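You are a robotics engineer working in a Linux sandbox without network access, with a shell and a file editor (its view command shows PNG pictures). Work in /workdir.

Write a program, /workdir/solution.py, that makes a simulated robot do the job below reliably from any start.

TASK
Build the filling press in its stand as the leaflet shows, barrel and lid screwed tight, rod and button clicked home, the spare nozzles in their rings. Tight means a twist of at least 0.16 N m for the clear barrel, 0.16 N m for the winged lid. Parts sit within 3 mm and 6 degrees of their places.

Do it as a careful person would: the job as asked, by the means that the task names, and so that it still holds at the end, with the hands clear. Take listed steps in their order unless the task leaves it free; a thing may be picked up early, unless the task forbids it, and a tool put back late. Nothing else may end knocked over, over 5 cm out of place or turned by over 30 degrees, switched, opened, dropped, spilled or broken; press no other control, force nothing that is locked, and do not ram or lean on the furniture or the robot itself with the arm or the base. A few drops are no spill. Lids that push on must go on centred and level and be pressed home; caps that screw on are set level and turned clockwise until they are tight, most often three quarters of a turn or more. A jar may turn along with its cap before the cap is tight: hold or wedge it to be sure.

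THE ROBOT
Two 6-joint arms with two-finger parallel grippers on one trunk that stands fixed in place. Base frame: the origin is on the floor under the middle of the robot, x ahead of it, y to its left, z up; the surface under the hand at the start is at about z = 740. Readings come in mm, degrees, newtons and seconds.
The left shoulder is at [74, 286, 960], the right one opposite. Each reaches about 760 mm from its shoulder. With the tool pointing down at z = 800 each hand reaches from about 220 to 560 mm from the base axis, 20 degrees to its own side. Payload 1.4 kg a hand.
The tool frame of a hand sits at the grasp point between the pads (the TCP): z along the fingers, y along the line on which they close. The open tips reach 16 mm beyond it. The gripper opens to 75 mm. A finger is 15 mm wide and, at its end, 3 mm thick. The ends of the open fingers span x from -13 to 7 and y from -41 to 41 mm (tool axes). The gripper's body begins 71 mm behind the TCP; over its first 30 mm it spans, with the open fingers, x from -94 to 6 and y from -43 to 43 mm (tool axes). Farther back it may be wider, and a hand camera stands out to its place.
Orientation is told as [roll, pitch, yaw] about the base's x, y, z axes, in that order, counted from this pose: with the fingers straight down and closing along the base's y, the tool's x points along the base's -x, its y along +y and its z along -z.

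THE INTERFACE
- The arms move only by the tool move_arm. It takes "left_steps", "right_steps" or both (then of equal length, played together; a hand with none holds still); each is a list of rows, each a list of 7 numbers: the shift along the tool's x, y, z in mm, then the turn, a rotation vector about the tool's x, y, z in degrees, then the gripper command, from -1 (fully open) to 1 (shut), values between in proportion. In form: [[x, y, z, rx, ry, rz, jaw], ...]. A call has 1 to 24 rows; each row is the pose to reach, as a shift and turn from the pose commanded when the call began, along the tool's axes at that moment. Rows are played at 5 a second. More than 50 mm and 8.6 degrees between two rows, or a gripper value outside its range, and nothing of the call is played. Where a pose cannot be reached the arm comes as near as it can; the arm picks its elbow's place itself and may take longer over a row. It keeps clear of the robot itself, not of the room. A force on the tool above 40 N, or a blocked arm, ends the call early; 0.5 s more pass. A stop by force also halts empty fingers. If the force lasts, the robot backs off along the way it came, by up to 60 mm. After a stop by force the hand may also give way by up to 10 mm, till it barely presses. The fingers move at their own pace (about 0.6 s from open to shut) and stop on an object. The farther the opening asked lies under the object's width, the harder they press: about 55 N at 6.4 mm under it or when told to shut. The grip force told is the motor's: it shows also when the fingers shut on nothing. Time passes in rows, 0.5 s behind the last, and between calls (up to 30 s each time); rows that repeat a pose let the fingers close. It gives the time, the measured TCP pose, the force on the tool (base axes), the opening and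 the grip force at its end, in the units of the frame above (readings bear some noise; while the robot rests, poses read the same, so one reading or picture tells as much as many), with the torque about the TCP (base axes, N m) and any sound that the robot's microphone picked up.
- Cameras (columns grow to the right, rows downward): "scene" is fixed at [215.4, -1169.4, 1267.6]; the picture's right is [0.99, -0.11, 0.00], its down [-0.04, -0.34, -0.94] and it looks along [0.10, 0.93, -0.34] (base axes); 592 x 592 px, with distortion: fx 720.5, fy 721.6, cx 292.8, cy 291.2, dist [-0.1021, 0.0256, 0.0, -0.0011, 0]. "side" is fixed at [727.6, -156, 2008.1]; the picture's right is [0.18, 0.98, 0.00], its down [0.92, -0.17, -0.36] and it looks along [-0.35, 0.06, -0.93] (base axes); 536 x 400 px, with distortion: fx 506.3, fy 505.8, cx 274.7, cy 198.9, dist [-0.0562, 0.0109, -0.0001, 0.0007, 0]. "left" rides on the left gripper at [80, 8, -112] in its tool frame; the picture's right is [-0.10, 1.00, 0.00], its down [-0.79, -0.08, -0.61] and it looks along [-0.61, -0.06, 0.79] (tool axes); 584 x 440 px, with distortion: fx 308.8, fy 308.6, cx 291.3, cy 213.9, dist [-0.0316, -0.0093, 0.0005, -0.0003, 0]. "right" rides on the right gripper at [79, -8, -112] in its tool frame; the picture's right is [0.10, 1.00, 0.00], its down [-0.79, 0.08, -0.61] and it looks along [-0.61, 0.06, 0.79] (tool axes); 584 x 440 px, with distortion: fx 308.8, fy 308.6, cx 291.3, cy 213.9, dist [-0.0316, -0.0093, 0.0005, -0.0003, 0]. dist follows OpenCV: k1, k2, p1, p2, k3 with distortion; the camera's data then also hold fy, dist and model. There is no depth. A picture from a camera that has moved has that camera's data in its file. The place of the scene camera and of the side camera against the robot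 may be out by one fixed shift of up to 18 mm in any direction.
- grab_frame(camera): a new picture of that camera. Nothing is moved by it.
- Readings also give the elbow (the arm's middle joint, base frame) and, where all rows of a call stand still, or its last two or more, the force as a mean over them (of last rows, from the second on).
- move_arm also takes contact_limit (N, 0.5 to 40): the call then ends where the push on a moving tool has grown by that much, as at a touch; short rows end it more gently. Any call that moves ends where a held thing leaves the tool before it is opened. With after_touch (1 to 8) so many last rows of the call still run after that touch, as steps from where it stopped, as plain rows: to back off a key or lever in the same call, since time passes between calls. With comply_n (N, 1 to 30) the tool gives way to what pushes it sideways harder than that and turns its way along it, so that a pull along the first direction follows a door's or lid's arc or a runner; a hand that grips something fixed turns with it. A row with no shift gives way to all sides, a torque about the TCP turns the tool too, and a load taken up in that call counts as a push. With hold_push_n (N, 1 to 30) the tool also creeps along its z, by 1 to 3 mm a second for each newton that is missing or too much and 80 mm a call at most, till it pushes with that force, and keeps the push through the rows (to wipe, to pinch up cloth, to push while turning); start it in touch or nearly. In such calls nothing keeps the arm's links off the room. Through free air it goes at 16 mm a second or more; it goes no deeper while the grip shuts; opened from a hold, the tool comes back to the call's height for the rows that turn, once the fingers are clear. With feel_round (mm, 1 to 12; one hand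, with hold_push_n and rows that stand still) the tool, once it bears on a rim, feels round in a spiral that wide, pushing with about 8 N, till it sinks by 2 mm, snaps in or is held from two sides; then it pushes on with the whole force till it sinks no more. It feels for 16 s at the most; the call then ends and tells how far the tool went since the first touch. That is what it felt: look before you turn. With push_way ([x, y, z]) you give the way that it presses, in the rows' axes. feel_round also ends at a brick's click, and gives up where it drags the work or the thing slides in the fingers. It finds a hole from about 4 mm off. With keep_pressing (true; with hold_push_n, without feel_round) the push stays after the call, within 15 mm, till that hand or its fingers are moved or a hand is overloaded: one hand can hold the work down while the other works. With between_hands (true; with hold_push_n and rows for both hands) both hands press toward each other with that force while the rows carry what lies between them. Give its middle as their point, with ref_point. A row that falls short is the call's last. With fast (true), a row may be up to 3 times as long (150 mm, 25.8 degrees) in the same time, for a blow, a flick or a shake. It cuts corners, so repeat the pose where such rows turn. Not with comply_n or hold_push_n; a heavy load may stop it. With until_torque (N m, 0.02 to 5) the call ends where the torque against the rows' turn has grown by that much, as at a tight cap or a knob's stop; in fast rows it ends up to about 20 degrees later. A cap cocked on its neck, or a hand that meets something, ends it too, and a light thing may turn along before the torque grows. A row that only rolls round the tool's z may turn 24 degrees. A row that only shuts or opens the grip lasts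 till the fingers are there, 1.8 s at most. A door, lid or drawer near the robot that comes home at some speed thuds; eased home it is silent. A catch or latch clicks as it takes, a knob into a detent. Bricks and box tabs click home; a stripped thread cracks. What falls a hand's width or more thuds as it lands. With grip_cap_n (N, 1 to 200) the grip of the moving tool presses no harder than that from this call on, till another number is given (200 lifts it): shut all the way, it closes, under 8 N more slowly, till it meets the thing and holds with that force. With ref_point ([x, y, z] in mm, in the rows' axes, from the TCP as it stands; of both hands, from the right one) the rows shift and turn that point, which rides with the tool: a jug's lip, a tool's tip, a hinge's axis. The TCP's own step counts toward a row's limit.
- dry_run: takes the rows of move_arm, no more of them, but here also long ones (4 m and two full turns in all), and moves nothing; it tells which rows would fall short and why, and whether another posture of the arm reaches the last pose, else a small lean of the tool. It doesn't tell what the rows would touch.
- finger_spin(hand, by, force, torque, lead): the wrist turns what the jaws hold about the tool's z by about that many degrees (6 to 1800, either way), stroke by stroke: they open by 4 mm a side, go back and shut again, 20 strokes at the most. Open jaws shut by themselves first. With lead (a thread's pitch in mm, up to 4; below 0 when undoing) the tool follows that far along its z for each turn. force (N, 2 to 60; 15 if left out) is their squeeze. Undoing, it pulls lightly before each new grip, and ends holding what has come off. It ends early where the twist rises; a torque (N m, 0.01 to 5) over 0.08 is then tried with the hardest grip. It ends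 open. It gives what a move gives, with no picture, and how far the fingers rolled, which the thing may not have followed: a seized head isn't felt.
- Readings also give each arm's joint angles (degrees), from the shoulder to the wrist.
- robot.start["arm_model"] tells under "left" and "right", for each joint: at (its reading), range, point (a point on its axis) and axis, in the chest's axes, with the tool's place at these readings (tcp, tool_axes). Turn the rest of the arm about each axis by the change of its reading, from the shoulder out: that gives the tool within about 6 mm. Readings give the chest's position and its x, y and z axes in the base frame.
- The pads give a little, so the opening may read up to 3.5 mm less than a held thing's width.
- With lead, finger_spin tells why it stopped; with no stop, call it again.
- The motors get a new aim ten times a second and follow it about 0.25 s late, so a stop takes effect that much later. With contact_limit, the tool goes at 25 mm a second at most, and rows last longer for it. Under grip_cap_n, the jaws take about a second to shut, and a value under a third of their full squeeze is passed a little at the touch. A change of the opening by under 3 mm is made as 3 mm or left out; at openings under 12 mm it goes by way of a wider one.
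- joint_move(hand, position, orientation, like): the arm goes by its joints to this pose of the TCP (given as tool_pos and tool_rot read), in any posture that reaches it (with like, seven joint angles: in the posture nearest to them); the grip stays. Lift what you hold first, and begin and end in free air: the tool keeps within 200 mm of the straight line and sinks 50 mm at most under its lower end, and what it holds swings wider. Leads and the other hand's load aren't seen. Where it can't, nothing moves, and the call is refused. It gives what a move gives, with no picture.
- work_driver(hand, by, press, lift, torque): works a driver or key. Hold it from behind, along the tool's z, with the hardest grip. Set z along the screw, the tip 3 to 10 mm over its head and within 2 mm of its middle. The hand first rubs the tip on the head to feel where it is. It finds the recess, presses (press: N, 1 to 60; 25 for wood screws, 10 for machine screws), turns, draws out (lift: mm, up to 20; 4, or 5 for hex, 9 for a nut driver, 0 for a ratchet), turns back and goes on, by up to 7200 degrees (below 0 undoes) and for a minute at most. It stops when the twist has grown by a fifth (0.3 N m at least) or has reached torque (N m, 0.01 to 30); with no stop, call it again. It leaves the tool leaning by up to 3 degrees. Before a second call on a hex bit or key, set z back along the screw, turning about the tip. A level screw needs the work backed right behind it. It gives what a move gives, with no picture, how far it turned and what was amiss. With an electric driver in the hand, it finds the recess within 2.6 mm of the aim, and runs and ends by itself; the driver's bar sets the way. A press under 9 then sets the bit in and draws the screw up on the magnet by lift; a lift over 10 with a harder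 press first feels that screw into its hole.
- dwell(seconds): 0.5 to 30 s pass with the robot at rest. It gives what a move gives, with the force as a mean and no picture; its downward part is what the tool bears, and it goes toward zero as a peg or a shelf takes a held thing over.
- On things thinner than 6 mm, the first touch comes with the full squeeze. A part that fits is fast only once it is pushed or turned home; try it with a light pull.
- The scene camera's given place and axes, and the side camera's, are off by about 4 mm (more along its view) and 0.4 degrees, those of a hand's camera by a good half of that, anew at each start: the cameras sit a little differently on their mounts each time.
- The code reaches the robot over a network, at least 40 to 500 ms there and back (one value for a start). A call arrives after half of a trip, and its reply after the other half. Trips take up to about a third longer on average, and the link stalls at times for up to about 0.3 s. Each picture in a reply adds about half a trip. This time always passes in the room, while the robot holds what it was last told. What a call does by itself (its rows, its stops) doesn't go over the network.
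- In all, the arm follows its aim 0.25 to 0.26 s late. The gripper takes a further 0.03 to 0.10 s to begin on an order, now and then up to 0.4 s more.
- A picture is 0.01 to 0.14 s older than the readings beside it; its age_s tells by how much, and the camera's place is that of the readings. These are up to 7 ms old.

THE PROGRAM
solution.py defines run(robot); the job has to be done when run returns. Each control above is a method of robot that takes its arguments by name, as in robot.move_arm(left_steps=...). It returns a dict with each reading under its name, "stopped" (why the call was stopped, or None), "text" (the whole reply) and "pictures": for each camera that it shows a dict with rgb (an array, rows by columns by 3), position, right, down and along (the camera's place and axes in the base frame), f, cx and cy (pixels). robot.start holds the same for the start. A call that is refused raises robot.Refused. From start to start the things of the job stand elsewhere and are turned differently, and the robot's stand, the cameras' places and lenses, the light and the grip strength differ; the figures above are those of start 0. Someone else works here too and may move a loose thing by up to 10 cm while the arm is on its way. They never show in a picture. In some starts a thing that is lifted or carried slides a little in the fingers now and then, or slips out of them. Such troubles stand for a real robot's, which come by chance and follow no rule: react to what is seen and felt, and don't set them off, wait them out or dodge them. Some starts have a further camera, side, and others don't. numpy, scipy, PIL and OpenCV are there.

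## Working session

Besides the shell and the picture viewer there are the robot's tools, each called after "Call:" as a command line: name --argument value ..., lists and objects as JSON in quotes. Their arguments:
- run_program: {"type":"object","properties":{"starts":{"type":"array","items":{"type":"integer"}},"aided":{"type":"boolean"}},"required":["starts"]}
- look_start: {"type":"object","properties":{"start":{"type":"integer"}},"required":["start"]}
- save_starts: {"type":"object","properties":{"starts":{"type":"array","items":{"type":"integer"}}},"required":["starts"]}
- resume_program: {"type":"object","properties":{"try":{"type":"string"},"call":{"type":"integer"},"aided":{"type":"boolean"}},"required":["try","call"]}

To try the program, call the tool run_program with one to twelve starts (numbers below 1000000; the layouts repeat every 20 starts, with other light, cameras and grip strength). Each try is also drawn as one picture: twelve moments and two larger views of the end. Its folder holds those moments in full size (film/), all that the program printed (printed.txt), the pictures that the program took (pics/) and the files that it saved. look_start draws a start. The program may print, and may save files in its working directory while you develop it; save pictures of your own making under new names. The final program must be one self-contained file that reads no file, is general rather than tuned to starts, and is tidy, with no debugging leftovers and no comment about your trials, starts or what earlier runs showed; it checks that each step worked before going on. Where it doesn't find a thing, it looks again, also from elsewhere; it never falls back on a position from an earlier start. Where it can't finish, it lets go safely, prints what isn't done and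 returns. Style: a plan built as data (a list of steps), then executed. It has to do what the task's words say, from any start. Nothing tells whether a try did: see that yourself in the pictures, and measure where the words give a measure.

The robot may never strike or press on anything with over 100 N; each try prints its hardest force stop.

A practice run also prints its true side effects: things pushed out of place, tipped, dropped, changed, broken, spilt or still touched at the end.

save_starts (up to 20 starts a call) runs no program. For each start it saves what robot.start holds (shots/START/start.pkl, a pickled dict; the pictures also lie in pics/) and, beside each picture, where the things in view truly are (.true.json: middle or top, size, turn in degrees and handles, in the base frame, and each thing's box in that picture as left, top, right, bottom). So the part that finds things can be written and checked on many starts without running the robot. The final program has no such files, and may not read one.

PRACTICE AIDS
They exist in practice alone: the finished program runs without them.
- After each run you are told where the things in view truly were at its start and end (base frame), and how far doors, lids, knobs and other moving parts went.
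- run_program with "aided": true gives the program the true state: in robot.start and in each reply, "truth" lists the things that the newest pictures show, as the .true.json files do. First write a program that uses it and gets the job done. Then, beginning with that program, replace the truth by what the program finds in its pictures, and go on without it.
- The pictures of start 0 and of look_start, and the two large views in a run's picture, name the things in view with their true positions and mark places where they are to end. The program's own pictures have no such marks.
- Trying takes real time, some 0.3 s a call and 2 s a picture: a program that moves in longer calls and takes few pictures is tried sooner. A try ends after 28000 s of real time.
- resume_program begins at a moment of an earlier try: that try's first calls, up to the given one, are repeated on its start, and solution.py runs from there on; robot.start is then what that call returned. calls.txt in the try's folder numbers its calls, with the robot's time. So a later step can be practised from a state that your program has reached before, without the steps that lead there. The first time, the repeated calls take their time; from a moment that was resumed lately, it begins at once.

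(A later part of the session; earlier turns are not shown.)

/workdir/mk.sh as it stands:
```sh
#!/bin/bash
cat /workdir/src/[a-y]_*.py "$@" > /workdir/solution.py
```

```bash
cd /workdir && cat src/h_find.py src/d_parts.py; cat final.py
```

```text
# ---------------------------------------------------------------- finding things on the table

COLOUR_LEEWAY = 0.11


class EdgeMap:
    """The edges of several views, laid on level planes over the table. A level edge shows sharply on the plane at its height."""
    CORNER, CELL, CELLS = np.array([140.0, -440.0, TABLE]), 2.0, (360, 480)
    LOWEST, LAYER, LAYERS = -18.0, 3.0, 45
    COARSE = 8

    def __init__(self, views):
        rows, columns = (np.arange(n // self.COARSE) * self.COARSE + (self.COARSE - 1) / 2 for n in self.CELLS)
        plane = self.CORNER + self.CELL * (rows[:, None, None] * X + columns[:, None] * Y)
        images = [self.level_edges(view) for view in views]
        self.spectra = np.zeros((self.LAYERS, *self.CELLS), np.complex64)
        for k in range(self.LAYERS):
            total = np.zeros((*self.CELLS, 3), np.float32)
            for view, image in zip(views, images):
                nearness = np.clip((620 - np.linalg.norm(plane - view.camera.pos, axis=2)) / 200, 0, 1)
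                coarse = np.dstack([view.project(plane + Z * (self.LOWEST + k * self.LAYER)), nearness]).astype(np.float32)
                fine = cv2.resize(coarse, self.CELLS[::-1])
                total += cv2.remap(image, np.ascontiguousarray(fine[..., :2]), None, cv2.INTER_LINEAR) * fine[..., 2:]
            self.spectra[k] = fft2((total[..., 0] + 1j * total[..., 1]) / (total[..., 2] + 0.5))

    @staticmethod
    def level_edges(view):
        """For each pixel the twofold heading that its edge would have if it were level, and whether the pixel counts."""
        lines = cv2.GaussianBlur(view.lines, (0, 0), 0.8)
        strength, angle = np.hypot(lines[..., 0], lines[..., 1]), np.arctan2(lines[..., 1], lines[..., 0]) / 2
        x, y = np.meshgrid(*((np.arange(n) - c) / f for n, c, f in zip(view.size, view.middle, view.focal)))
        normals = np.dstack([np.cos(angle), np.sin(angle), -x * np.cos(angle) - y * np.sin(angle)]) @ view.camera.rot.T
        heading = 2 * np.arctan2(normals[..., 1], normals[..., 0])
        image = np.dstack([strength * np.cos(heading), strength * np.sin(heading), np.ones_like(x)])
        return (image * view.uncovered()[..., None]).astype(np.float32)

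    def scores(self, shape, pose, lifts):
        """How well the shape's upper edges fit when it is moved to each cell, and lifted by each number of layers."""
        edges = shape.visible_edges(pose, Z * 5000)
        points, ways = pose(edges[:, :3]), edges[:, 3:] @ pose.rot.T
        level = abs(ways[:, 2]) < 0.6
        points, marks = points[level], -np.exp(2j * np.arctan2(ways[level, 1], ways[level, 0])) / level.sum()
        layers = np.round((points[:, 2] - TABLE - self.LOWEST) / self.LAYER).astype(int)
        cells = np.round(points[:, :2] / self.CELL).astype(int)
        total = np.zeros((len(lifts), *self.CELLS), np.complex64)
        for layer in np.unique(layers[layers + max(lifts) < self.LAYERS]):
            pattern = np.zeros(self.CELLS, np.complex64)
            np.add.at(pattern, tuple(cells[layers == layer].T), marks[layers == layer])
            total += self.spectra[layer + np.array(lifts)] * fft2(pattern).conj()
        return ifft2(total).real

    def candidates(self, shape, poses, count, lifts):
        """The best places for a shape that rests in one of the poses, which are given over the origin."""
        best, which = np.full(self.CELLS, -1, np.float32), np.zeros(self.CELLS, int)
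        for k, pose in enumerate(poses):
            for j, scores in enumerate(self.scores(shape, pose, lifts)):
                which[scores > best] = k * len(lifts) + j
                best = np.maximum(best, scores)
        peaks = np.argwhere(best == cv2.dilate(best, np.ones((11, 11))))
        found = []
        for cell in peaks[np.argsort(-best[tuple(peaks.T)])[:count]]:
            k, j = divmod(which[tuple(cell)], len(lifts))
            found.append(poses[k].shifted([*(self.CORNER[:2] + cell * self.CELL), lifts[j] * self.LAYER]))
        return found


def rest_poses(thing, lean):
    period = 360 if lean % 180 else thing.period
    count = max(1, round(period * thing.shape.radius / 280))
    return [resting(thing.shape, yaw, lean) for yaw in np.arange(count) * period / count]


def best_views(point, views, count=10):
    """The nearest of the views in which the hand leaves the point in sight."""
    def shown(view):
        return view.shows(view.project(point), 10) and not any(
            shape.hides(pose.inverse(point[None]), pose.inverse(view.camera.pos))[0] for shape, pose in view.blockers)
    return sorted(filter(shown, views), key=lambda view: length(view.camera.pos - point))[:count]


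def colour_shares(tones):
    return (tones + 1) / (tones + 1).sum(-1, keepdims=True)


def has_colour(thing, pose, views, blockers=()):
    if not thing.colour:
        return True
    seen = []
    for view in views:
        edges = shown_edges(thing.shape, pose, view, blockers)
        if len(edges) >= 8:
            mask = np.zeros(view.rgb.shape[:2], np.uint8)
            cv2.fillConvexPoly(mask, cv2.convexHull(view.project(pose(edges[:, :3])).astype(np.int32)), 1)
            seen.append(np.median(colour_shares(view.tone[mask > 0]), 0))
    return bool(seen) and length(np.median(seen, 0) - thing.colour) < COLOUR_LEEWAY


def coloured_spots(colour, views):
    """Points just over the table that the views agree to show in this colour, the clearest first."""
    rows, columns = (np.arange(0, n * EdgeMap.CELL, 4) for n in EdgeMap.CELLS)
    points = EdgeMap.CORNER + rows[:, None, None] * X + columns[:, None] * Y + Z * 10
    votes, count = np.zeros((2, *points.shape[:2]))
    for view in views:
        pixels = view.project(points)
        shown = view.shows(pixels) & (view.sample(view.uncovered(), pixels) > 0)
        votes += shown & (np.linalg.norm(colour_shares(view.sample(view.tone, pixels)) - colour, axis=2) < COLOUR_LEEWAY)
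        count += shown
    near, around = (cv2.GaussianBlur(votes / (count + 1), (0, 0), cells) for cells in (2.5, 10))
    merit = near - around
    peaks = (merit == cv2.dilate(merit, np.ones((9, 9)))) & (merit > 0.1)
    return points[peaks][np.argsort(-merit[peaks])]


def best_rest_pose(thing, lean, point, views):
    """The pose with this lean, resting near the point, whose edges line up best with those of the views."""
    poses = [pose.shifted(point * [1, 1, 0]) for pose in rest_poses(thing, lean)]
    shifts, near = grid(14, 2), best_views(point, views, 4)
    scores = np.array([sum((shift_scores(thing.shape, pose, view, shifts, most=80) for view in near), 0 * shifts[:, 0]) for pose in poses])
    best, shift = np.unravel_index(scores.argmax(), scores.shape)
    return poses[best].shifted(shifts[shift])


def lone_streak(pose, views):
    """How much more the views show lines along a lying rod than beside it and beyond its ends."""
    way, side = pose.axis, np.cross(Z, pose.axis)
    body, width = np.arange(-40, 41, 4), np.arange(-6, 7, 1.5)
    patches = [(body, width), *[(body, s * np.arange(16, 23, 3)) for s in (-1, 1)], *[(s * np.arange(66, 90, 4), width) for s in (-1, 1)]]
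    streaks = []
    for along, across in patches:
        points, values = pose(ROD.centre) + along[:, None, None] * way + across[:, None] * side, []
        for view in best_views(pose(ROD.centre), views, 8):
            pixels = view.project(points)
            (dx, dy), lines = np.moveaxis(unit(view.project(points + way) - pixels), 2, 0), view.sample(view.lines, pixels)
            shown = view.shows(pixels) & (view.sample(view.uncovered(), pixels) > 0)
            if shown.any():
                values.append((lines[..., 0] * (dy * dy - dx * dx) - lines[..., 1] * 2 * dx * dy)[shown].mean())
        streaks.append(np.median(values) if values else 0.3)
    return streaks[0] - max(streaks[1:])


def table_brightness(point, radius, views):
    """How bright the plane of the table mostly is round the point."""
    values = []
    for view in views:
        pixels = view.project(grid(radius, radius / 5) + [*point[:2], TABLE])
        columns, rows = pixels[view.shows(pixels)].astype(int).T
        values += list(view.tone[rows, columns].mean(1)[view.uncovered()[rows, columns] > 0])
    return np.median(values) if values else np.nan


def leaning_sheets(points):
    """The room behind each leaflet that the points show."""
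    high, sheets = points[points[:, 2] > TABLE + 60], []
    groups = connected_components(distance_matrix(high, high) < 70)[1] if len(high) else []
    for group in np.nonzero(np.bincount(groups) >= 20)[0]:
        x, y, z = high[groups == group].T
        rows, weight = np.c_[np.ones(len(x)), y, z], np.ones(len(x))
        for _ in range(6):
            plane = np.linalg.lstsq(rows * weight[:, None], x * weight, rcond=None)[0]
            weight = 1 / np.hypot(1, (rows @ plane - x) / 3)
        sheets.append(Hull([(plane @ [1, side, height] + depth, side, height) for depth in (-5, 250)
                            for side in (y.min() - 30, y.max() + 30) for height in (TABLE - 60, z.max() + 40)]))
    return sheets


# ---------------------------------------------------------------- the gripper

def finger_shape(sign):
    """One finger, a little oversize, with its pad at y = 0."""
    sections = [(15.5, -5.5, 0, 3.5), (-8, -22, 0, 7.5), (-55, -55, 2.5, 25), (-72, -60, 2.5, 25)]
    corners = [[(x, sign * y, z) for x in (far, 8) for y in (inner, outer)] for z, far, inner, outer in sections]
    return Shape([Hull(a + b) for a, b in zip(corners, corners[1:])])


FINGERS = {sign: finger_shape(sign) for sign in (-1, 1)}
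PALM = Shape([box((-94, 9), (-48, 48), (-100, -58))])


def gripper_shapes(tool, width):
    return [(PALM, tool)] + [(FINGERS[sign], tool * Pose(Y * sign * width / 2)) for sign in FINGERS]


# ---------------------------------------------------------------- the kit; each shape stands on z = 0

POCKET_X, POCKET_FLOOR, RING_XS = -51.0, 44.0, {"green nozzle": 8.0, "pink nozzle": 50.0}
STAND = Shape(
    [box((-89.7, 89.7), (-44.7, 44.7), (3, 17)), box((POCKET_X - 34, POCKET_X + 34), (-34, 34), (16, POCKET_FLOOR)),
     prism(hexagon(58.5, POCKET_X), 43, 50), box((-15, 73), (-20, 20), (16, POCKET_FLOOR)), box((-5, 5), (-5, 5), (0, 4))],
    [prism(hexagon(51.2, POCKET_X), POCKET_FLOOR, 50.01), cylinder(13.8, 17, POCKET_FLOOR + 0.01, POCKET_X),
     *[cylinder(10.2, 17, POCKET_FLOOR + 0.01, x) for x in RING_XS.values()]],
    [circle_points(17.9, POCKET_FLOOR, x) for x in RING_XS.values()])
ROD_HOLE = np.array([66.0, 0, 4])
BLOCK = Shape([box((-88, 88), (-25, 25), (0, 4)), box((-88, 88), (-20, 20), (3, 32))],
              [cylinder(7.3, 4, 32.01, ROD_HOLE[0]), *[cylinder(10, 4, 32.01, x) for x in (-66, -22, 22)]])
NOZZLE = Shape([Lathe([(0, 0), (4, 0), (10.2, 24), (13.3, 24), (13.3, 38), (8.4, 38), (8.4, 24), (0, 24)])])
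RING = Shape([prism(hexagon(50), 0, 15)], [cylinder(21, 3, 15.01), cylinder(10.3, -0.01, 3.01)])
BARREL = Shape([Tube(20.15, 17.3, 100)], clear=True)
PISTON = Shape([Lathe([(0, 0), (15.7, 0), (16.65, 1), (16.65, 10.3), (15.2, 11.5), (9, 11.5), (9, 22.7), (6.2, 22.7), (6.2, 11.5), (0, 11.5)])])
ROD = Shape([Lathe([(0, 0), (3.9, 0), (3.9, 10), (5.93, 10), (5.93, 98), (3.9, 98), (3.9, 108), (0, 108)])])
LID = Shape([Lathe([(21, 0), (24.4, 0), (24.4, 15), (11, 15), (11, 23), (6.7, 23), (6.7, 12), (21, 12)]),
             *[prism([(s * x, y) for x, w in ((22, 8), (40.5, 8), (44, 6.5), (45.5, 3)) for y in (-w, w)], 9.5, 15) for s in (-1, 1)]])
BUTTON = Shape([Lathe([(0, 0), (8.5, 0), (8.5, 14), (16.75, 14), (16.75, 23), (9, 24.5), (0, 25)])])


@dataclass(frozen=True)
class Hold:
    """A place on a part where the fingers can close."""
    width: float
    fingertips: float                        # the height on the part down to which they reach
    spins: tuple = tuple(range(0, 360, 15))  # the headings on the part along which the hand may lie
    effort: float = 0.0
    from_below: bool = False                 # whether the hand comes from the part's lower end
    rise: float = 0.0                        # the least way up that gets the fingers clear of the part
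    play: float = 20.0                       # how much wider than the part the fingers open at most
    loose: bool = False                      # whether the part may turn as the fingers close


@dataclass(eq=False)
class Thing:
    name: str
    shape: Shape
    colour: tuple             # its shares of red, green and blue; none if it is clear or mirrors
    leans: tuple = (0,)       # the leans of its axis at which it can rest on the table, the usual one first
    period: int = 0           # the least turn about its axis after which it looks the same; 0 if it is round
    holds: tuple = ()
    force: float = 25.0       # of the grip
    weight: float = 0.0       # as far as it pulls the soft arm down
    stands_well: bool = True
    lies_well: bool = False
    pose: Pose = None         # None while it is held or not found
    top_known: bool = True    # whether the pose has the right one of two like ends for its top
    mixed_up: bool = False    # whether track of its like ends has ever been lost
    confirmed: bool = False   # whether it has just been found again where it was

    @property
    def lying_lean(self):
        return next(lean for lean in self.leans if lean % 180)

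    def note_found(self, pose):
        """The barrel's ends look alike, and so do the rod's: which is which stays known only if it is found as it was left."""
        middle, former = self.shape.centre, self.pose
        self.confirmed = bool(former) and length((former(middle) - pose(middle))[:2]) < 15 and abs(former.axis @ pose.axis) > 0.9
        if self.shape is BARREL or self.shape is ROD and pose.axis[2] < 0.9:
            self.top_known &= self.confirmed
            self.mixed_up |= not self.confirmed
            if self.top_known and former.axis @ pose.axis < 0:
                pose = end_for_end(self.shape, pose)
        self.pose = pose


def kit():
    wood, orange, grey = (0.43, 0.36, 0.21), (0.57, 0.29, 0.14), (0.35, 0.36, 0.29)
    nozzles = {"green": (0.24, 0.52, 0.24), "pink": (0.47, 0.26, 0.27), "yellow": (0.49, 0.42, 0.09)}
    lid_holds = (*[Hold(48.8, 3.5, (spin, spin + 180)) for spin in range(-30, 31, 15)],
                 *[Hold(22, 16.5, (spin, spin + 180), effort=4) for spin in range(0, 180, 15)])
    ring_holds = (Hold(50, 7.5, tuple(range(30, 360, 60))), Hold(57.5, 7.5, (0, 180), effort=6))
    barrel_middle = Hold(40.8, 50, effort=0.3, rise=60)
    barrel_holds = (Hold(40.8, 70), barrel_middle, Hold(40.8, 30, from_below=True), replace(barrel_middle, from_below=True))
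    nozzle_holds = (Hold(26.6, 26.5), Hold(26.6, 34.5, from_below=True))
    things = [Thing("stand", STAND, wood, period=360),
              Thing("block", BLOCK, wood, period=180),
              Thing("ring", RING, orange, (0, 180, 90), 60, ring_holds, 35),
              Thing("lid", LID, orange, (0, 180), 180, lid_holds, 200),
              Thing("button", BUTTON, orange, (0, 180, 59), 0, (Hold(33.5, 12),), 200),
              Thing("piston", PISTON, grey, (0, 180, 123), 0, (Hold(18, 14, play=11),)),
              Thing("barrel", BARREL, (), (90, 0), 0, barrel_holds, 35, lies_well=True),
              *[Thing(f"{name} nozzle", NOZZLE, colour, (0, 69, 180), 0, nozzle_holds, stands_well=False, lies_well=True)
                for name, colour in nozzles.items()],
              Thing("rod", ROD, (), (90, 0), 0, (Hold(12, 80),), 200, weight=0.42, stands_well=False, lies_well=True)]
    return {thing.name: thing for thing in things}


"""src -> solution.py without the development logging"""
import ast,glob,re,builtins
src=''.join(open(f).read() for f in sorted(glob.glob('/workdir/src/[a-y]_*.py')))
lines=src.split('\n'); drop=set()
for n in ast.walk(ast.parse(src)):
    if isinstance(n,ast.Expr):
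        v=n.value.body if isinstance(n.value,ast.IfExp) else n.value
        if isinstance(v,ast.Call) and getattr(v.func,'id',None) in('log','report'): drop|=set(range(n.lineno-1,n.end_lineno))
out='\n'.join(l for i,l in enumerate(lines) if i not in drop and not l.endswith('#DEV')).rstrip()+'\n'
tree=ast.parse(out)
assert not re.search(r'\b(SPY|log\(|report\(|traceback|DEV)',out)
# names used but never bound, names bound but never used
bound,used=set(dir(builtins)),set()
for n in ast.walk(tree):
    if isinstance(n,ast.Name): (used if isinstance(n.ctx,ast.Load) else bound).add(n.id)
    elif isinstance(n,(ast.FunctionDef,ast.ClassDef)): bound.add(n.name)
    elif isinstance(n,ast.arg): bound.add(n.arg)
    elif isinstance(n,ast.alias): bound.add((n.asname or n.name).split('.')[0])
    elif isinstance(n,ast.ExceptHandler) and n.name: bound.add(n.name)
    elif isinstance(n,ast.Attribute): used.add(n.attr); bound.add(n.attr)
print('unbound',used-bound); print('unused',sorted(bound-used-set(dir(builtins))))
for f in ast.walk(tree):
    if isinstance(f,ast.FunctionDef):
        st={n.id for n in ast.walk(f) if isinstance(n,ast.Name) and not isinstance(n.ctx,ast.Load)}|{a.arg for a in f.args.args}
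        ld={n.id for n in ast.walk(f) if isinstance(n,ast.Name) and isinstance(n.ctx,ast.Load)}
        if st-ld-{'_','self'}: print(' unused in',f.name,st-ld-{'_','self'})
print(len(out.split('\n')),'lines; long:',[(i+1,len(l)) for i,l in enumerate(out.split('\n')) if len(l)>140])
open('/workdir/solution.py','w').write(out)
```

```bash
cd /workdir && cat lg.sh; ls runs | tail -12; grep -n -E " N at|TROUBLE|down at|take rod|=====" runs/064_start65/log.txt | sed -n 1,200p | cut -c1-170 | awk 'NR>22' | head -80
```

```text
#!/bin/bash
# lg.sh run from to
awk -v a=$2 -v b=$3 '$1+0>=a && $1+0<=b' runs/$1/log.txt | sed -e 's/array//g' -e 's/  */ /g' -e 's/\[ /[/g' -e 's/ \]/]/g' -e 's/\.0\([],]\)/\1/g' | cut -c1-${4:-150}
062_start52
062_start54
062_start56
062_start57
063_start54
064_start54
064_start58
064_start59
064_start65
064_start68
064_start73
064_start76
193:754 take rod left tilt 60 80 False [413.44  34.63 746.05] to goal
196:767 TROUBLE the fingers did not get round the rod
197:772 take rod right tilt -75 80 False [409.58  29.75 746.05] ('relay', array([ 510.3 , -121.99,  746.05]), np.False_)
204:796 take rod right tilt 60 80 False [ 511.47 -122.23  746.05] to goal
206:801 take rod right tilt 60 80 False [ 515.07 -131.01  746.05] to goal
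210:825 take rod right tilt 60 80 False [ 502.99 -126.69  746.05] to goal
212:829 take rod right tilt 60 80 False [ 514.88 -130.82  746.05] to goal
223:859    down at [-0.1  1.7  2.4] lean [-0.2 -0.3] yaw -0.3 F [-0.4 -0.2 -2.6]
224:860    6 N at [ 2.1 -1.2 -1. ] lean [-0. -0.] yaw -0.0 F [-0.4 -0.2 -2.7]
225:861    10 N at [ 1.9 -1.2 -1.1] lean [-0.   0.1] yaw -0.1 F [ 0.2 -0.1 -3. ]
226:862    14 N at [ 2.2 -1.7 -1.3] lean [ 0.1 -0.2] yaw -0.2 F [-0.3 -0.1 -2.9]
227:863    17 N at [ 0.3 -1.2 -2.6] lean [0.1 0.3] yaw -0.2 F [ 0.2  0.1 -3.1]
228:864    20 N at [-0.4 -0.9 -2.7] lean [0.1 0.3] yaw -0.3 F [ 0.3  0.1 -3.1]
229:865    24 N at [-3.6 -1.7 -3.6] lean [0.1 0.4] yaw -0.4 F [ 0.4  0.5 -3.5]
233:876 TROUBLE the rod does not click
234:881 take rod right tilt 60 80 False [ 454.04 -150.76  746.05] to goal
244:913    down at [-2.3  2.7  0.1] lean [-0.3 -0.3] yaw 0.0 F [-0.4 -0.4 -2.2]
245:914    6 N at [-4.2 -0.3 -3. ] lean [ 0.  -0.1] yaw -0.0 F [-0.   0.1 -2.8]
246:915    10 N at [-4.4 -0.5 -3. ] lean [-0.   0.1] yaw -0.0 F [-0.1 -0.1 -3. ]
247:916    14 N at [-4.2 -0.5 -3. ] lean [-0.  0.] yaw -0.1 F [ 0.1 -0.  -3.1]
248:917    17 N at [-4.7 -1.2 -3. ] lean [-0.2  0.1] yaw -0.2 F [-0.1 -0.2 -2.9]
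249:918    20 N at [-5.2 -1.  -2.9] lean [-0.2  0.1] yaw -0.1 F [-0.3  0.1 -2.9]
250:919    24 N at [-4.7 -1.  -2.9] lean [-0.1  0. ] yaw -0.2 F [ 0.1  0.  -3.1]
253:930 TROUBLE the rod does not click
254:935 take rod right tilt 60 80 False [ 454.21 -149.76  746.05] to goal
266:966    down at [-0.   0.8  2.4] lean [-0.2  0.1] yaw 0.0 F [-0.2  0.2 -2.7]
267:967    6 N at [-1.1 -0.8 -0.2] lean [-0.1  0.1] yaw 0.0 F [ 0.1 -0.3 -3. ]
268:968    10 N at [-0.7  0.3 -0.6] lean [-0.  -0.1] yaw -0.1 F [-0.1  0.1 -3. ]
269:969    14 N at [-1.   1.2 -0.5] lean [-0.   0.2] yaw -0.2 F [-0.3  0.1 -3. ]
270:970    17 N at [ 1.1  1.2 -2.4] lean [-0.1 -0.3] yaw -0.3 F [-0.  0. -3.]
271:971    20 N at [ 1.  -0.6 -1.7] lean [-0.2  0.1] yaw -0.3 F [ 0.3 -0.2 -3.1]
272:972    24 N at [ 3.   0.5 -2.4] lean [-0.1 -0.4] yaw -0.4 F [ 0.3  0.4 -3.2]
276:983 TROUBLE the rod does not click
277:988 take rod right tilt 60 80 False [ 454.66 -150.37  746.05] to goal
287:1019    down at [-1.3  4.1  4.2] lean [0.2 0. ] yaw -0.2 F [-0.8 -0.2 -2.5]
288:1020    6 N at [-3.   0.5 -3.3] lean [ 0.1 -0.3] yaw -0.1 F [-0.5 -0.6 -2.2]
289:1021    10 N at [-3.2 -2.  -2.7] lean [0.  0.1] yaw 0.1 F [ 0.4 -0.4 -3.1]
290:1022    14 N at [-3.2 -0.8 -3.3] lean [-0.   0.2] yaw -0.1 F [-0.4 -0.1 -2.9]
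291:1023    17 N at [-3.3 -1.3 -3.4] lean [-0.1  0.2] yaw -0.2 F [-0.1 -0.2 -3. ]
292:1024    20 N at [-3.3 -0.5 -3.2] lean [-0.1  0.2] yaw -0.3 F [-0.3  0.1 -3. ]
293:1025    24 N at [-2.6 -0.5 -3.5] lean [-0.1 -0. ] yaw -0.3 F [ 0.1 -0.  -3.1]
296:1036 TROUBLE the rod does not click
321:    log("TROUBLE", trouble)
```

```bash
cd /workdir && cat src/f_arm.py; cat x_drop3.py
```

```text
# ---------------------------------------------------------------- moving an arm

OPEN = 75.0
PARKED = {side: inverse(side, Pose([270, 450 * s, 1000], tool_axes(0, 0))) for side, s in SIDES.items()}


class Trouble(Exception):
    """A step did not go as it should."""


class NoWay(Trouble):
    """Every way to a pose is too near to something."""


class Blocked(Trouble):
    """The arm stayed far behind its aim."""


class Arm:
    """One arm. Its aims are joint angles in the terms of its readings; its poses are the true ones."""
    LEAD = np.array([0.1, 0.45, 0.35, 0.2, 0.2, 0.2])  # how far friction keeps a moving joint behind its aim
    FRICTION = np.array([0.15, 0.45, 0.55, 0.3, 0.2, 0.25])  # the spread of that lag at rest
    ROW_TURN, ROWS = 6.0, 24

    def __init__(self, robot, side, calibration):
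        self.robot, self.side, self.calibration = robot, side, calibration
        self.opening, self.load, self.heard = OPEN, None, ""
        self.note(robot.start)
        self.aim = self.q

    def note(self, reply):
        self.q = inverse(self.side, read_pose(reply, self.side))
        self.width = reply[f"{self.side}_grip_width"]
        self.heard += str(reply.get("heard") or "")
        self.reply = reply

    @property
    def tool(self):
        return self.calibration.tool(self.side, self.q)

    @property
    def parked(self):
        return length(self.q - PARKED[self.side]) < 5

    @property
    def holding(self):
        if self.load is None or self.load.hold.loose:
            return self.load is not None and self.width > 5
        return abs(self.width - self.load.hold.width + 1) < 4

    @property
    def clicked(self):
        return "snap" in self.heard or "click" in self.heard

    def reading_for(self, tool):
        return self.calibration.reading_for(self.side, tool)

    def reaches(self, tool):
        return joint_margins(self.reading_for(tool)).min() > 1

    def take_aim(self):
        """Makes the robot's commanded pose known again; the hand must be in free air."""
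        tool = forward(self.side, self.aim)
        turn = Rotation.from_matrix(tool.rot @ TOOL_DOWN).as_euler("xyz", degrees=True)
        with contextlib.suppress(self.robot.Refused):
            self.note(self.robot.joint_move(hand=self.side, position=tool.pos.tolist(), orientation=turn.tolist(),
                                            like=np.insert(self.aim, 2, 0).tolist()))

    def between(self, first, last, pace):
        """Joint angles on the way from first to last, at most pace mm of the tool's way apart; less with the elbow nearly straight."""
        pace = min(pace, max(min(first[2], last[2]) - 10, 12))
        tools = [forward(self.side, q) for q in np.linspace(first, last, 5)]
        steps = np.array([a.step_to(b) for a, b in zip(tools, tools[1:])]).reshape(-1, 2, 3)
        count = int(np.ceil(4 * (np.linalg.norm(steps, axis=2) / [pace, self.ROW_TURN]).max()))
        return list(np.linspace(first, last, max(count, 1) + 1)[1:])

    def rows(self, aims, opening):
        steps = [forward(self.side, self.aim).inverse * forward(self.side, q) for q in aims]
        rows = [[*step.pos, *rotation_vector(step.rot), 1 - 2 * opening / OPEN] for step in steps]
        return {f"{self.side}_steps": np.array(rows).tolist()}

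    def play(self, aims, pace=35.0, **options):
        aims = [q for first, last in zip([self.aim, *aims], aims) for q in self.between(first, last, pace)]
        for part in np.array_split(aims, np.ceil(len(aims) / self.ROWS)):
            reply = self.robot.move_arm(**self.rows(part, self.opening), **options)
            self.note(reply)
            fault = reply["stopped"] or ("out of reach" in reply["text"] and "out of reach")
            self.aim = self.q if fault else part[-1]
            if fault:
                raise (Blocked if "blocked" in fault else Trouble)(f"the {self.side} arm did not get there: {fault}")

    def press(self, aims):
        """Plays aims that lie beyond what the tool bears on; the push alone may count as a block."""
        with contextlib.suppress(Blocked):
            self.play(aims)

    def may_descend(self, tool, rise, opening):
        """Whether the robot would let the hand come down to this pose: it keeps clear of its own body."""
        aims = [*np.linspace(self.aim, self.reading_for(tool.shifted(Z * rise)), 8)[1:], self.reading_for(tool)]
        return "body" not in self.robot.dry_run(**self.rows(aims, opening))["text"]

    def move_to(self, tool, pace=12.0):
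        """Goes straight to the pose, ever more slowly, aiming past it by as much as friction and the load hold the joints back."""
        start, goal = self.tool, self.reading_for(tool)
        step = start.step_to(tool)
        count = int(1.5 * max(length(step[:3]) / pace, length(step[3:]) / 4)) + 1
        shares = 1 - np.linspace(1, 0, count + 1)[1:] ** 1.7
        lead = self.LEAD * np.clip((goal - self.q) / 0.15, -1, 1)
        if self.load:
            thing = self.load.thing
            lead += self.pressing_aim(tool, (tool * self.load.pose)(thing.shape.centre), Z * thing.weight) - goal
        self.play([self.reading_for(start.moved(step * share)) + lead for share in shares] + [goal + lead])

    def settle_at(self, tool, tolerance=1.0):
        for share in (1, 1, 1.5, 2.5, 2.5):
            self.move_to(tool)
            if length(self.tool.pos - tool.pos) < tolerance * share:
                break

    def torque_map(self, q, point):
        """The matrix that gives the joint torques for a force at the point and a torque."""
        _, points, axes = arm_chain(self.side, q + self.calibration.joint_error(self.side, q))
        return np.c_[np.cross(axes, point - points) / 1000, axes]

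    def pressing_aim(self, tool, point, force):
        """The aim at which the soft joints make the tool, held at this pose, exert the force at the point."""
        q = self.reading_for(tool)
        return q + (1 / JOINT_STIFFNESS + self.calibration.sag(self.side)) * (self.torque_map(q, point)[:, :3] @ force)

    def drift(self, tool, point):
        """How far the tool strays sideways for each newton of a downward push that meets nothing."""
        return length((self.calibration.tool(self.side, self.pressing_aim(tool, point, -Z)).pos - tool.pos)[:2])

    def exerted(self, point, expected=np.zeros(3)):
        """The likeliest force at the point, and torque about it, that explain the joints' lag behind their aims."""
        torques = self.torque_map(self.q, point)
        expected, spread = np.r_[expected, 0, 0, 0], np.diag(np.square([2, 2, 3, 0.15, 0.15, 1]))
        friction = np.diag(np.square(self.FRICTION * JOINT_STIFFNESS))
        surplus = JOINT_STIFFNESS * (self.aim - self.q) - torques @ expected
        return expected + spread @ torques.T @ np.linalg.solve(torques @ spread @ torques.T + friction, surplus)

    def loaded_tool(self):
        """The tool's pose while it presses on something."""
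        bent = self.calibration.sag(self.side) * JOINT_STIFFNESS * (self.aim - self.q)
        return self.calibration.tool(self.side, self.q - bent)

    def open_to(self, opening):
        self.opening = min(opening, OPEN)
        for _ in range(3):
            self.play([self.aim] * 2)
            if self.width > self.opening - 4:
                break

    def grip(self, force):
        self.opening = 0.0
        for _ in range(3):
            self.play([self.q] * 3, grip_cap_n=force)
            if self.reply[f"{self.side}_grip_force"] > 12:
                break

    def look(self):
        self.note(self.robot.dwell(seconds=0.5))
        picture = self.robot.grab_frame(camera=self.side)["pictures"][self.side]
        camera = self.calibration.camera(self.side, self.q)[0]
        held = [(self.load.thing.shape, self.tool * self.load.pose)] if self.load else []
        return View(picture, self.side, self.q, camera, gripper_shapes(self.tool, self.width) + held)


import random
LIMIT=2300
DROP_P=0.4
_get=Spy.__getattr__
def _getattr(self,n):
    g=_get(self,n)
    if n!='move_arm': return g
    def h(**k):
        j=JOB; arm=j and j.holder
        if 'rng' not in self.__dict__: self.rng=random.Random(round(self.start['left_tool_pos'][0]*10+self.start['pictures']['left']['f']*100)); self.dropped=set()
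        if arm and f'{arm.side}_steps' in k and 'grip_cap_n' not in k and arm.opening==0 and arm.load.thing.name not in self.dropped and arm.load.thing not in j.seated:
            t=arm.load.thing; rows=k[f'{arm.side}_steps']; ok=[]
            for i,row in enumerate(rows):
                pose=arm.tool*Pose(row[:3],rotation(row[3:6]))*arm.load.pose
                low=pose(t.shape.corners)[:,2].min()-TABLE
                if i and 22<low<170 and length(row[:2])+abs(row[2])>0 and length((pose.pos-(arm.tool*arm.load.pose).pos)[:2])>40 and min(x.distance(pose.pos*[1,1,0]+Z*700) for x in j.space.room(j.stand))>25 and pose.pos[0]>260: ok.append((i,low))
            if ok:
                self.dropped.add(t.name)
                if self.rng.random()<(1 if t.name=='rod' else 0):
                    i,low=self.rng.choice(ok); jaw=1-2*min(arm.width+14,75)/75
                    g(**{f'{arm.side}_steps':rows[:i]+[[*rows[i][:6],jaw]]*min(3,24-i)}); r=dict(g(**{f'{arm.side}_steps':[[0,0,0,0,0,0,1]]*4}))
                    r['stopped']=f'INJECTED {t.name} from {low:.0f}'; TR.clear()
                    return r
        return g(**k)
    return h
Spy.__getattr__=_getattr
```

```bash
cd /workdir && ./lg.sh 064_start65 829 1040 170
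```

```text
829 measure rod 0.88 186 [11.89 -4.13 -2.17 -0.01 0. -2.39] 0.55
829 take rod right tilt 60 80 False [514.88 -130.82 746.05] to goal
833 measure rod 0.65 184 [-0.8 -0.46 -2.06 0.02 -0. 3.37] 0.65
838 grip [0.57 0.18 0.78] [-0.23 0.26 0.99] 10.7
841 in hand 0.84 149 [0.53 0.74 1.32 0.06 1.16 -0.44]
846 slid? 0.65 0.8 [-0.82 0.46 -2.73 -0.84 0.6 0.19]
846 in hand 0.8 151 [0.58 0.94 1.77 0.05 3.51 -0.41]
850 glance 20 120
850 measure stand 0.75 628 [0.3 0.93 -1.03 0.13 0.08 0.28] 0.75
850 refined 0.71 14 [-1.67 2.29 -0.31]
857 over at [-0.5 1.2 14.6] lean [-0.4 -0.3] yaw -0.0 F [0.3 0.4 0.5]
858 touch at [-2.2 3. 6.4] lean [0.1 0.1] yaw -0.0 F [1. 0.5 -0.9]
859 down at [-0.1 1.7 2.4] lean [-0.2 -0.3] yaw -0.3 F [-0.4 -0.2 -2.6]
860 6 N at [2.1 -1.2 -1.] lean [-0. -0.] yaw -0.0 F [-0.4 -0.2 -2.7]
861 10 N at [1.9 -1.2 -1.1] lean [-0. 0.1] yaw -0.1 F [0.2 -0.1 -3.]
862 14 N at [2.2 -1.7 -1.3] lean [0.1 -0.2] yaw -0.2 F [-0.3 -0.1 -2.9]
863 17 N at [0.3 -1.2 -2.6] lean [0.1 0.3] yaw -0.2 F [0.2 0.1 -3.1]
864 20 N at [-0.4 -0.9 -2.7] lean [0.1 0.3] yaw -0.3 F [0.3 0.1 -3.1]
865 24 N at [-3.6 -1.7 -3.6] lean [0.1 0.4] yaw -0.4 F [0.4 0.5 -3.5]
872 slid? 0.82 0.46 [-1.11 -0.21 -9.64 -0.93 -0.2 0.42]
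872 in hand 0.82 160 [-4.37 1.13 8.59 0.06 0.94 -0.44]
874 put down [-1.55 -1.2 -2.57 -0.01 0.3 -0.29]
876 TROUBLE the rod does not click
881 take rod right tilt 60 80 False [454.04 -150.76 746.05] to goal
886 measure rod 0.82 185 [1.66 -0.94 -2.62 0. 0. -0.5] 0.82
892 grip [0.67 1.05 2.97] [-1.53 1.3 2.98] 10.7
895 in hand 0.97 152 [-0.04 2.29 0.81 -0.06 -0.61 0.42]
900 in hand 0.75 153 [0.67 2.14 0.86 -0.06 1.69 0.4]
904 glance 10 160
904 measure stand 0.83 475 [0.95 0.11 -1.79 0.07 0.08 -0.13] 0.83
904 refined 0.58 36 [0.74 0. 0.81]
911 over at [-2.7 3.5 14.2] lean [-0.3 -0.2] yaw 0.1 F [-0.1 -0.4 1.1]
912 touch at [-2.2 3.1 3.9] lean [-0.3 -0.3] yaw -0.0 F [1.2 0.5 -0.9]
913 down at [-2.3 2.7 0.1] lean [-0.3 -0.3] yaw 0.0 F [-0.4 -0.4 -2.2]
914 6 N at [-4.2 -0.3 -3.] lean [0. -0.1] yaw -0.0 F [-0. 0.1 -2.8]
915 10 N at [-4.4 -0.5 -3.] lean [-0. 0.1] yaw -0.0 F [-0.1 -0.1 -3.]
916 14 N at [-4.2 -0.5 -3.] lean [-0. 0.] yaw -0.1 F [0.1 -0. -3.1]
917 17 N at [-4.7 -1.2 -3.] lean [-0.2 0.1] yaw -0.2 F [-0.1 -0.2 -2.9]
918 20 N at [-5.2 -1. -2.9] lean [-0.2 0.1] yaw -0.1 F [-0.3 0.1 -2.9]
919 24 N at [-4.7 -1. -2.9] lean [-0.1 0.] yaw -0.2 F [0.1 0. -3.1]
926 in hand 0.84 152 [0.56 1.89 1.79 -0.02 1.16 0.16]
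928 put down [-1.36 -0.15 -3.68 -0.03 0.21 0.09]
930 TROUBLE the rod does not click
935 take rod right tilt 60 80 False [454.21 -149.76 746.05] to goal
940 measure rod 0.88 185 [0.98 -1. -1.11 0. 0. 0.13] 0.88
945 grip [0.64 0.34 1.26] [0.12 0.53 1.76] 10.7
948 in hand 0.93 146 [-0.26 0.83 0.26 0.08 0.62 -0.6]
953 in hand 0.78 152 [-0.18 1.23 0.95 0.02 2.49 -0.19]
957 glance 20 120
957 moved? 0.61 309 0.6 309
957 measure stand 0.77 626 [-0.65 0.19 -1.64 0.09 0.06 0.33] 0.77
957 refined 0.44 16 [-1.21 1.42 -0.41]
963 over at [-0.2 -0.6 14.4] lean [-0.1 -0.1] yaw 0.1 F [0.2 -0.1 0.4]
964 touch at [-1.4 2.5 8.4] lean [0.6 0.4] yaw -0.0 F [0.7 0.3 -1.1]
965 rocked at [0.5 0.3 2.7] lean [-0.5 -0.1] yaw -0.0 F [-0.6 -0.1 -2.2]
966 down at [-0. 0.8 2.4] lean [-0.2 0.1] yaw 0.0 F [-0.2 0.2 -2.7]
967 6 N at [-1.1 -0.8 -0.2] lean [-0.1 0.1] yaw 0.0 F [0.1 -0.3 -3.]
968 10 N at [-0.7 0.3 -0.6] lean [-0. -0.1] yaw -0.1 F [-0.1 0.1 -3.]
969 14 N at [-1. 1.2 -0.5] lean [-0. 0.2] yaw -0.2 F [-0.3 0.1 -3.]
970 17 N at [1.1 1.2 -2.4] lean [-0.1 -0.3] yaw -0.3 F [-0. 0. -3.]
971 20 N at [1. -0.6 -1.7] lean [-0.2 0.1] yaw -0.3 F [0.3 -0.2 -3.1]
972 24 N at [3. 0.5 -2.4] lean [-0.1 -0.4] yaw -0.4 F [0.3 0.4 -3.2]
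979 slid? 0.81 0.44 [-1.23 -0.07 -8.89 -0.1 0.07 0.29]
979 in hand 0.81 161 [-4.32 1.25 7.77 0.04 0.07 -0.31]
981 put down [-0.89 -0.89 -2.2 0.25 0.32 -0.1]
983 TROUBLE the rod does not click
988 take rod right tilt 60 80 False [454.66 -150.37 746.05] to goal
993 measure rod 0.83 185 [1.55 -2.7 -2.95 0.01 0. -0.51] 0.83
999 grip [-1.12 0.28 2.82] [-1.32 0.28 3.22] 10.7
1002 in hand 0.95 149 [0.21 2.15 0.81 -0.05 -0.93 0.3]
1007 in hand 0.77 154 [0.3 2.07 0.25 -0.06 1.01 0.41]
1011 glance 10 160
1011 measure stand 0.82 466 [0.13 -0.45 -1.23 -0. 0.02 -0.17] 0.82
1011 refined 0.48 23 [-0.3 0.53 0.02]
1017 over at [-1.3 1.8 13.8] lean [-0.2 -0.1] yaw -0.0 F [-0. -0.3 0.8]
1018 touch at [-2.7 3.2 6.4] lean [0.3 0.2] yaw -0.0 F [0.8 0.2 -0.9]
1019 down at [-1.3 4.1 4.2] lean [0.2 0.] yaw -0.2 F [-0.8 -0.2 -2.5]
1020 6 N at [-3. 0.5 -3.3] lean [0.1 -0.3] yaw -0.1 F [-0.5 -0.6 -2.2]
1021 10 N at [-3.2 -2. -2.7] lean [0. 0.1] yaw 0.1 F [0.4 -0.4 -3.1]
1022 14 N at [-3.2 -0.8 -3.3] lean [-0. 0.2] yaw -0.1 F [-0.4 -0.1 -2.9]
1023 17 N at [-3.3 -1.3 -3.4] lean [-0.1 0.2] yaw -0.2 F [-0.1 -0.2 -3.]
1024 20 N at [-3.3 -0.5 -3.2] lean [-0.1 0.2] yaw -0.3 F [-0.3 0.1 -3.]
1025 24 N at [-2.6 -0.5 -3.5] lean [-0.1 -0.] yaw -0.3 F [0.1 -0. -3.1]
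1032 in hand 0.82 152 [-0.52 1.53 0.44 0.01 0.73 -0.07]
1034 put down [-1.1 0.31 -2.8 -0.03 0.31 -0.07]
1036 TROUBLE the rod does not click
1036 Traceback (most recent call last):
```

```bash
cd /workdir && cp -r src bak/src_065 && ./mk.sh x_job.py && python3 -c "import ast;ast.parse(open('solution.py').read())"
```

```text
(no output)
```

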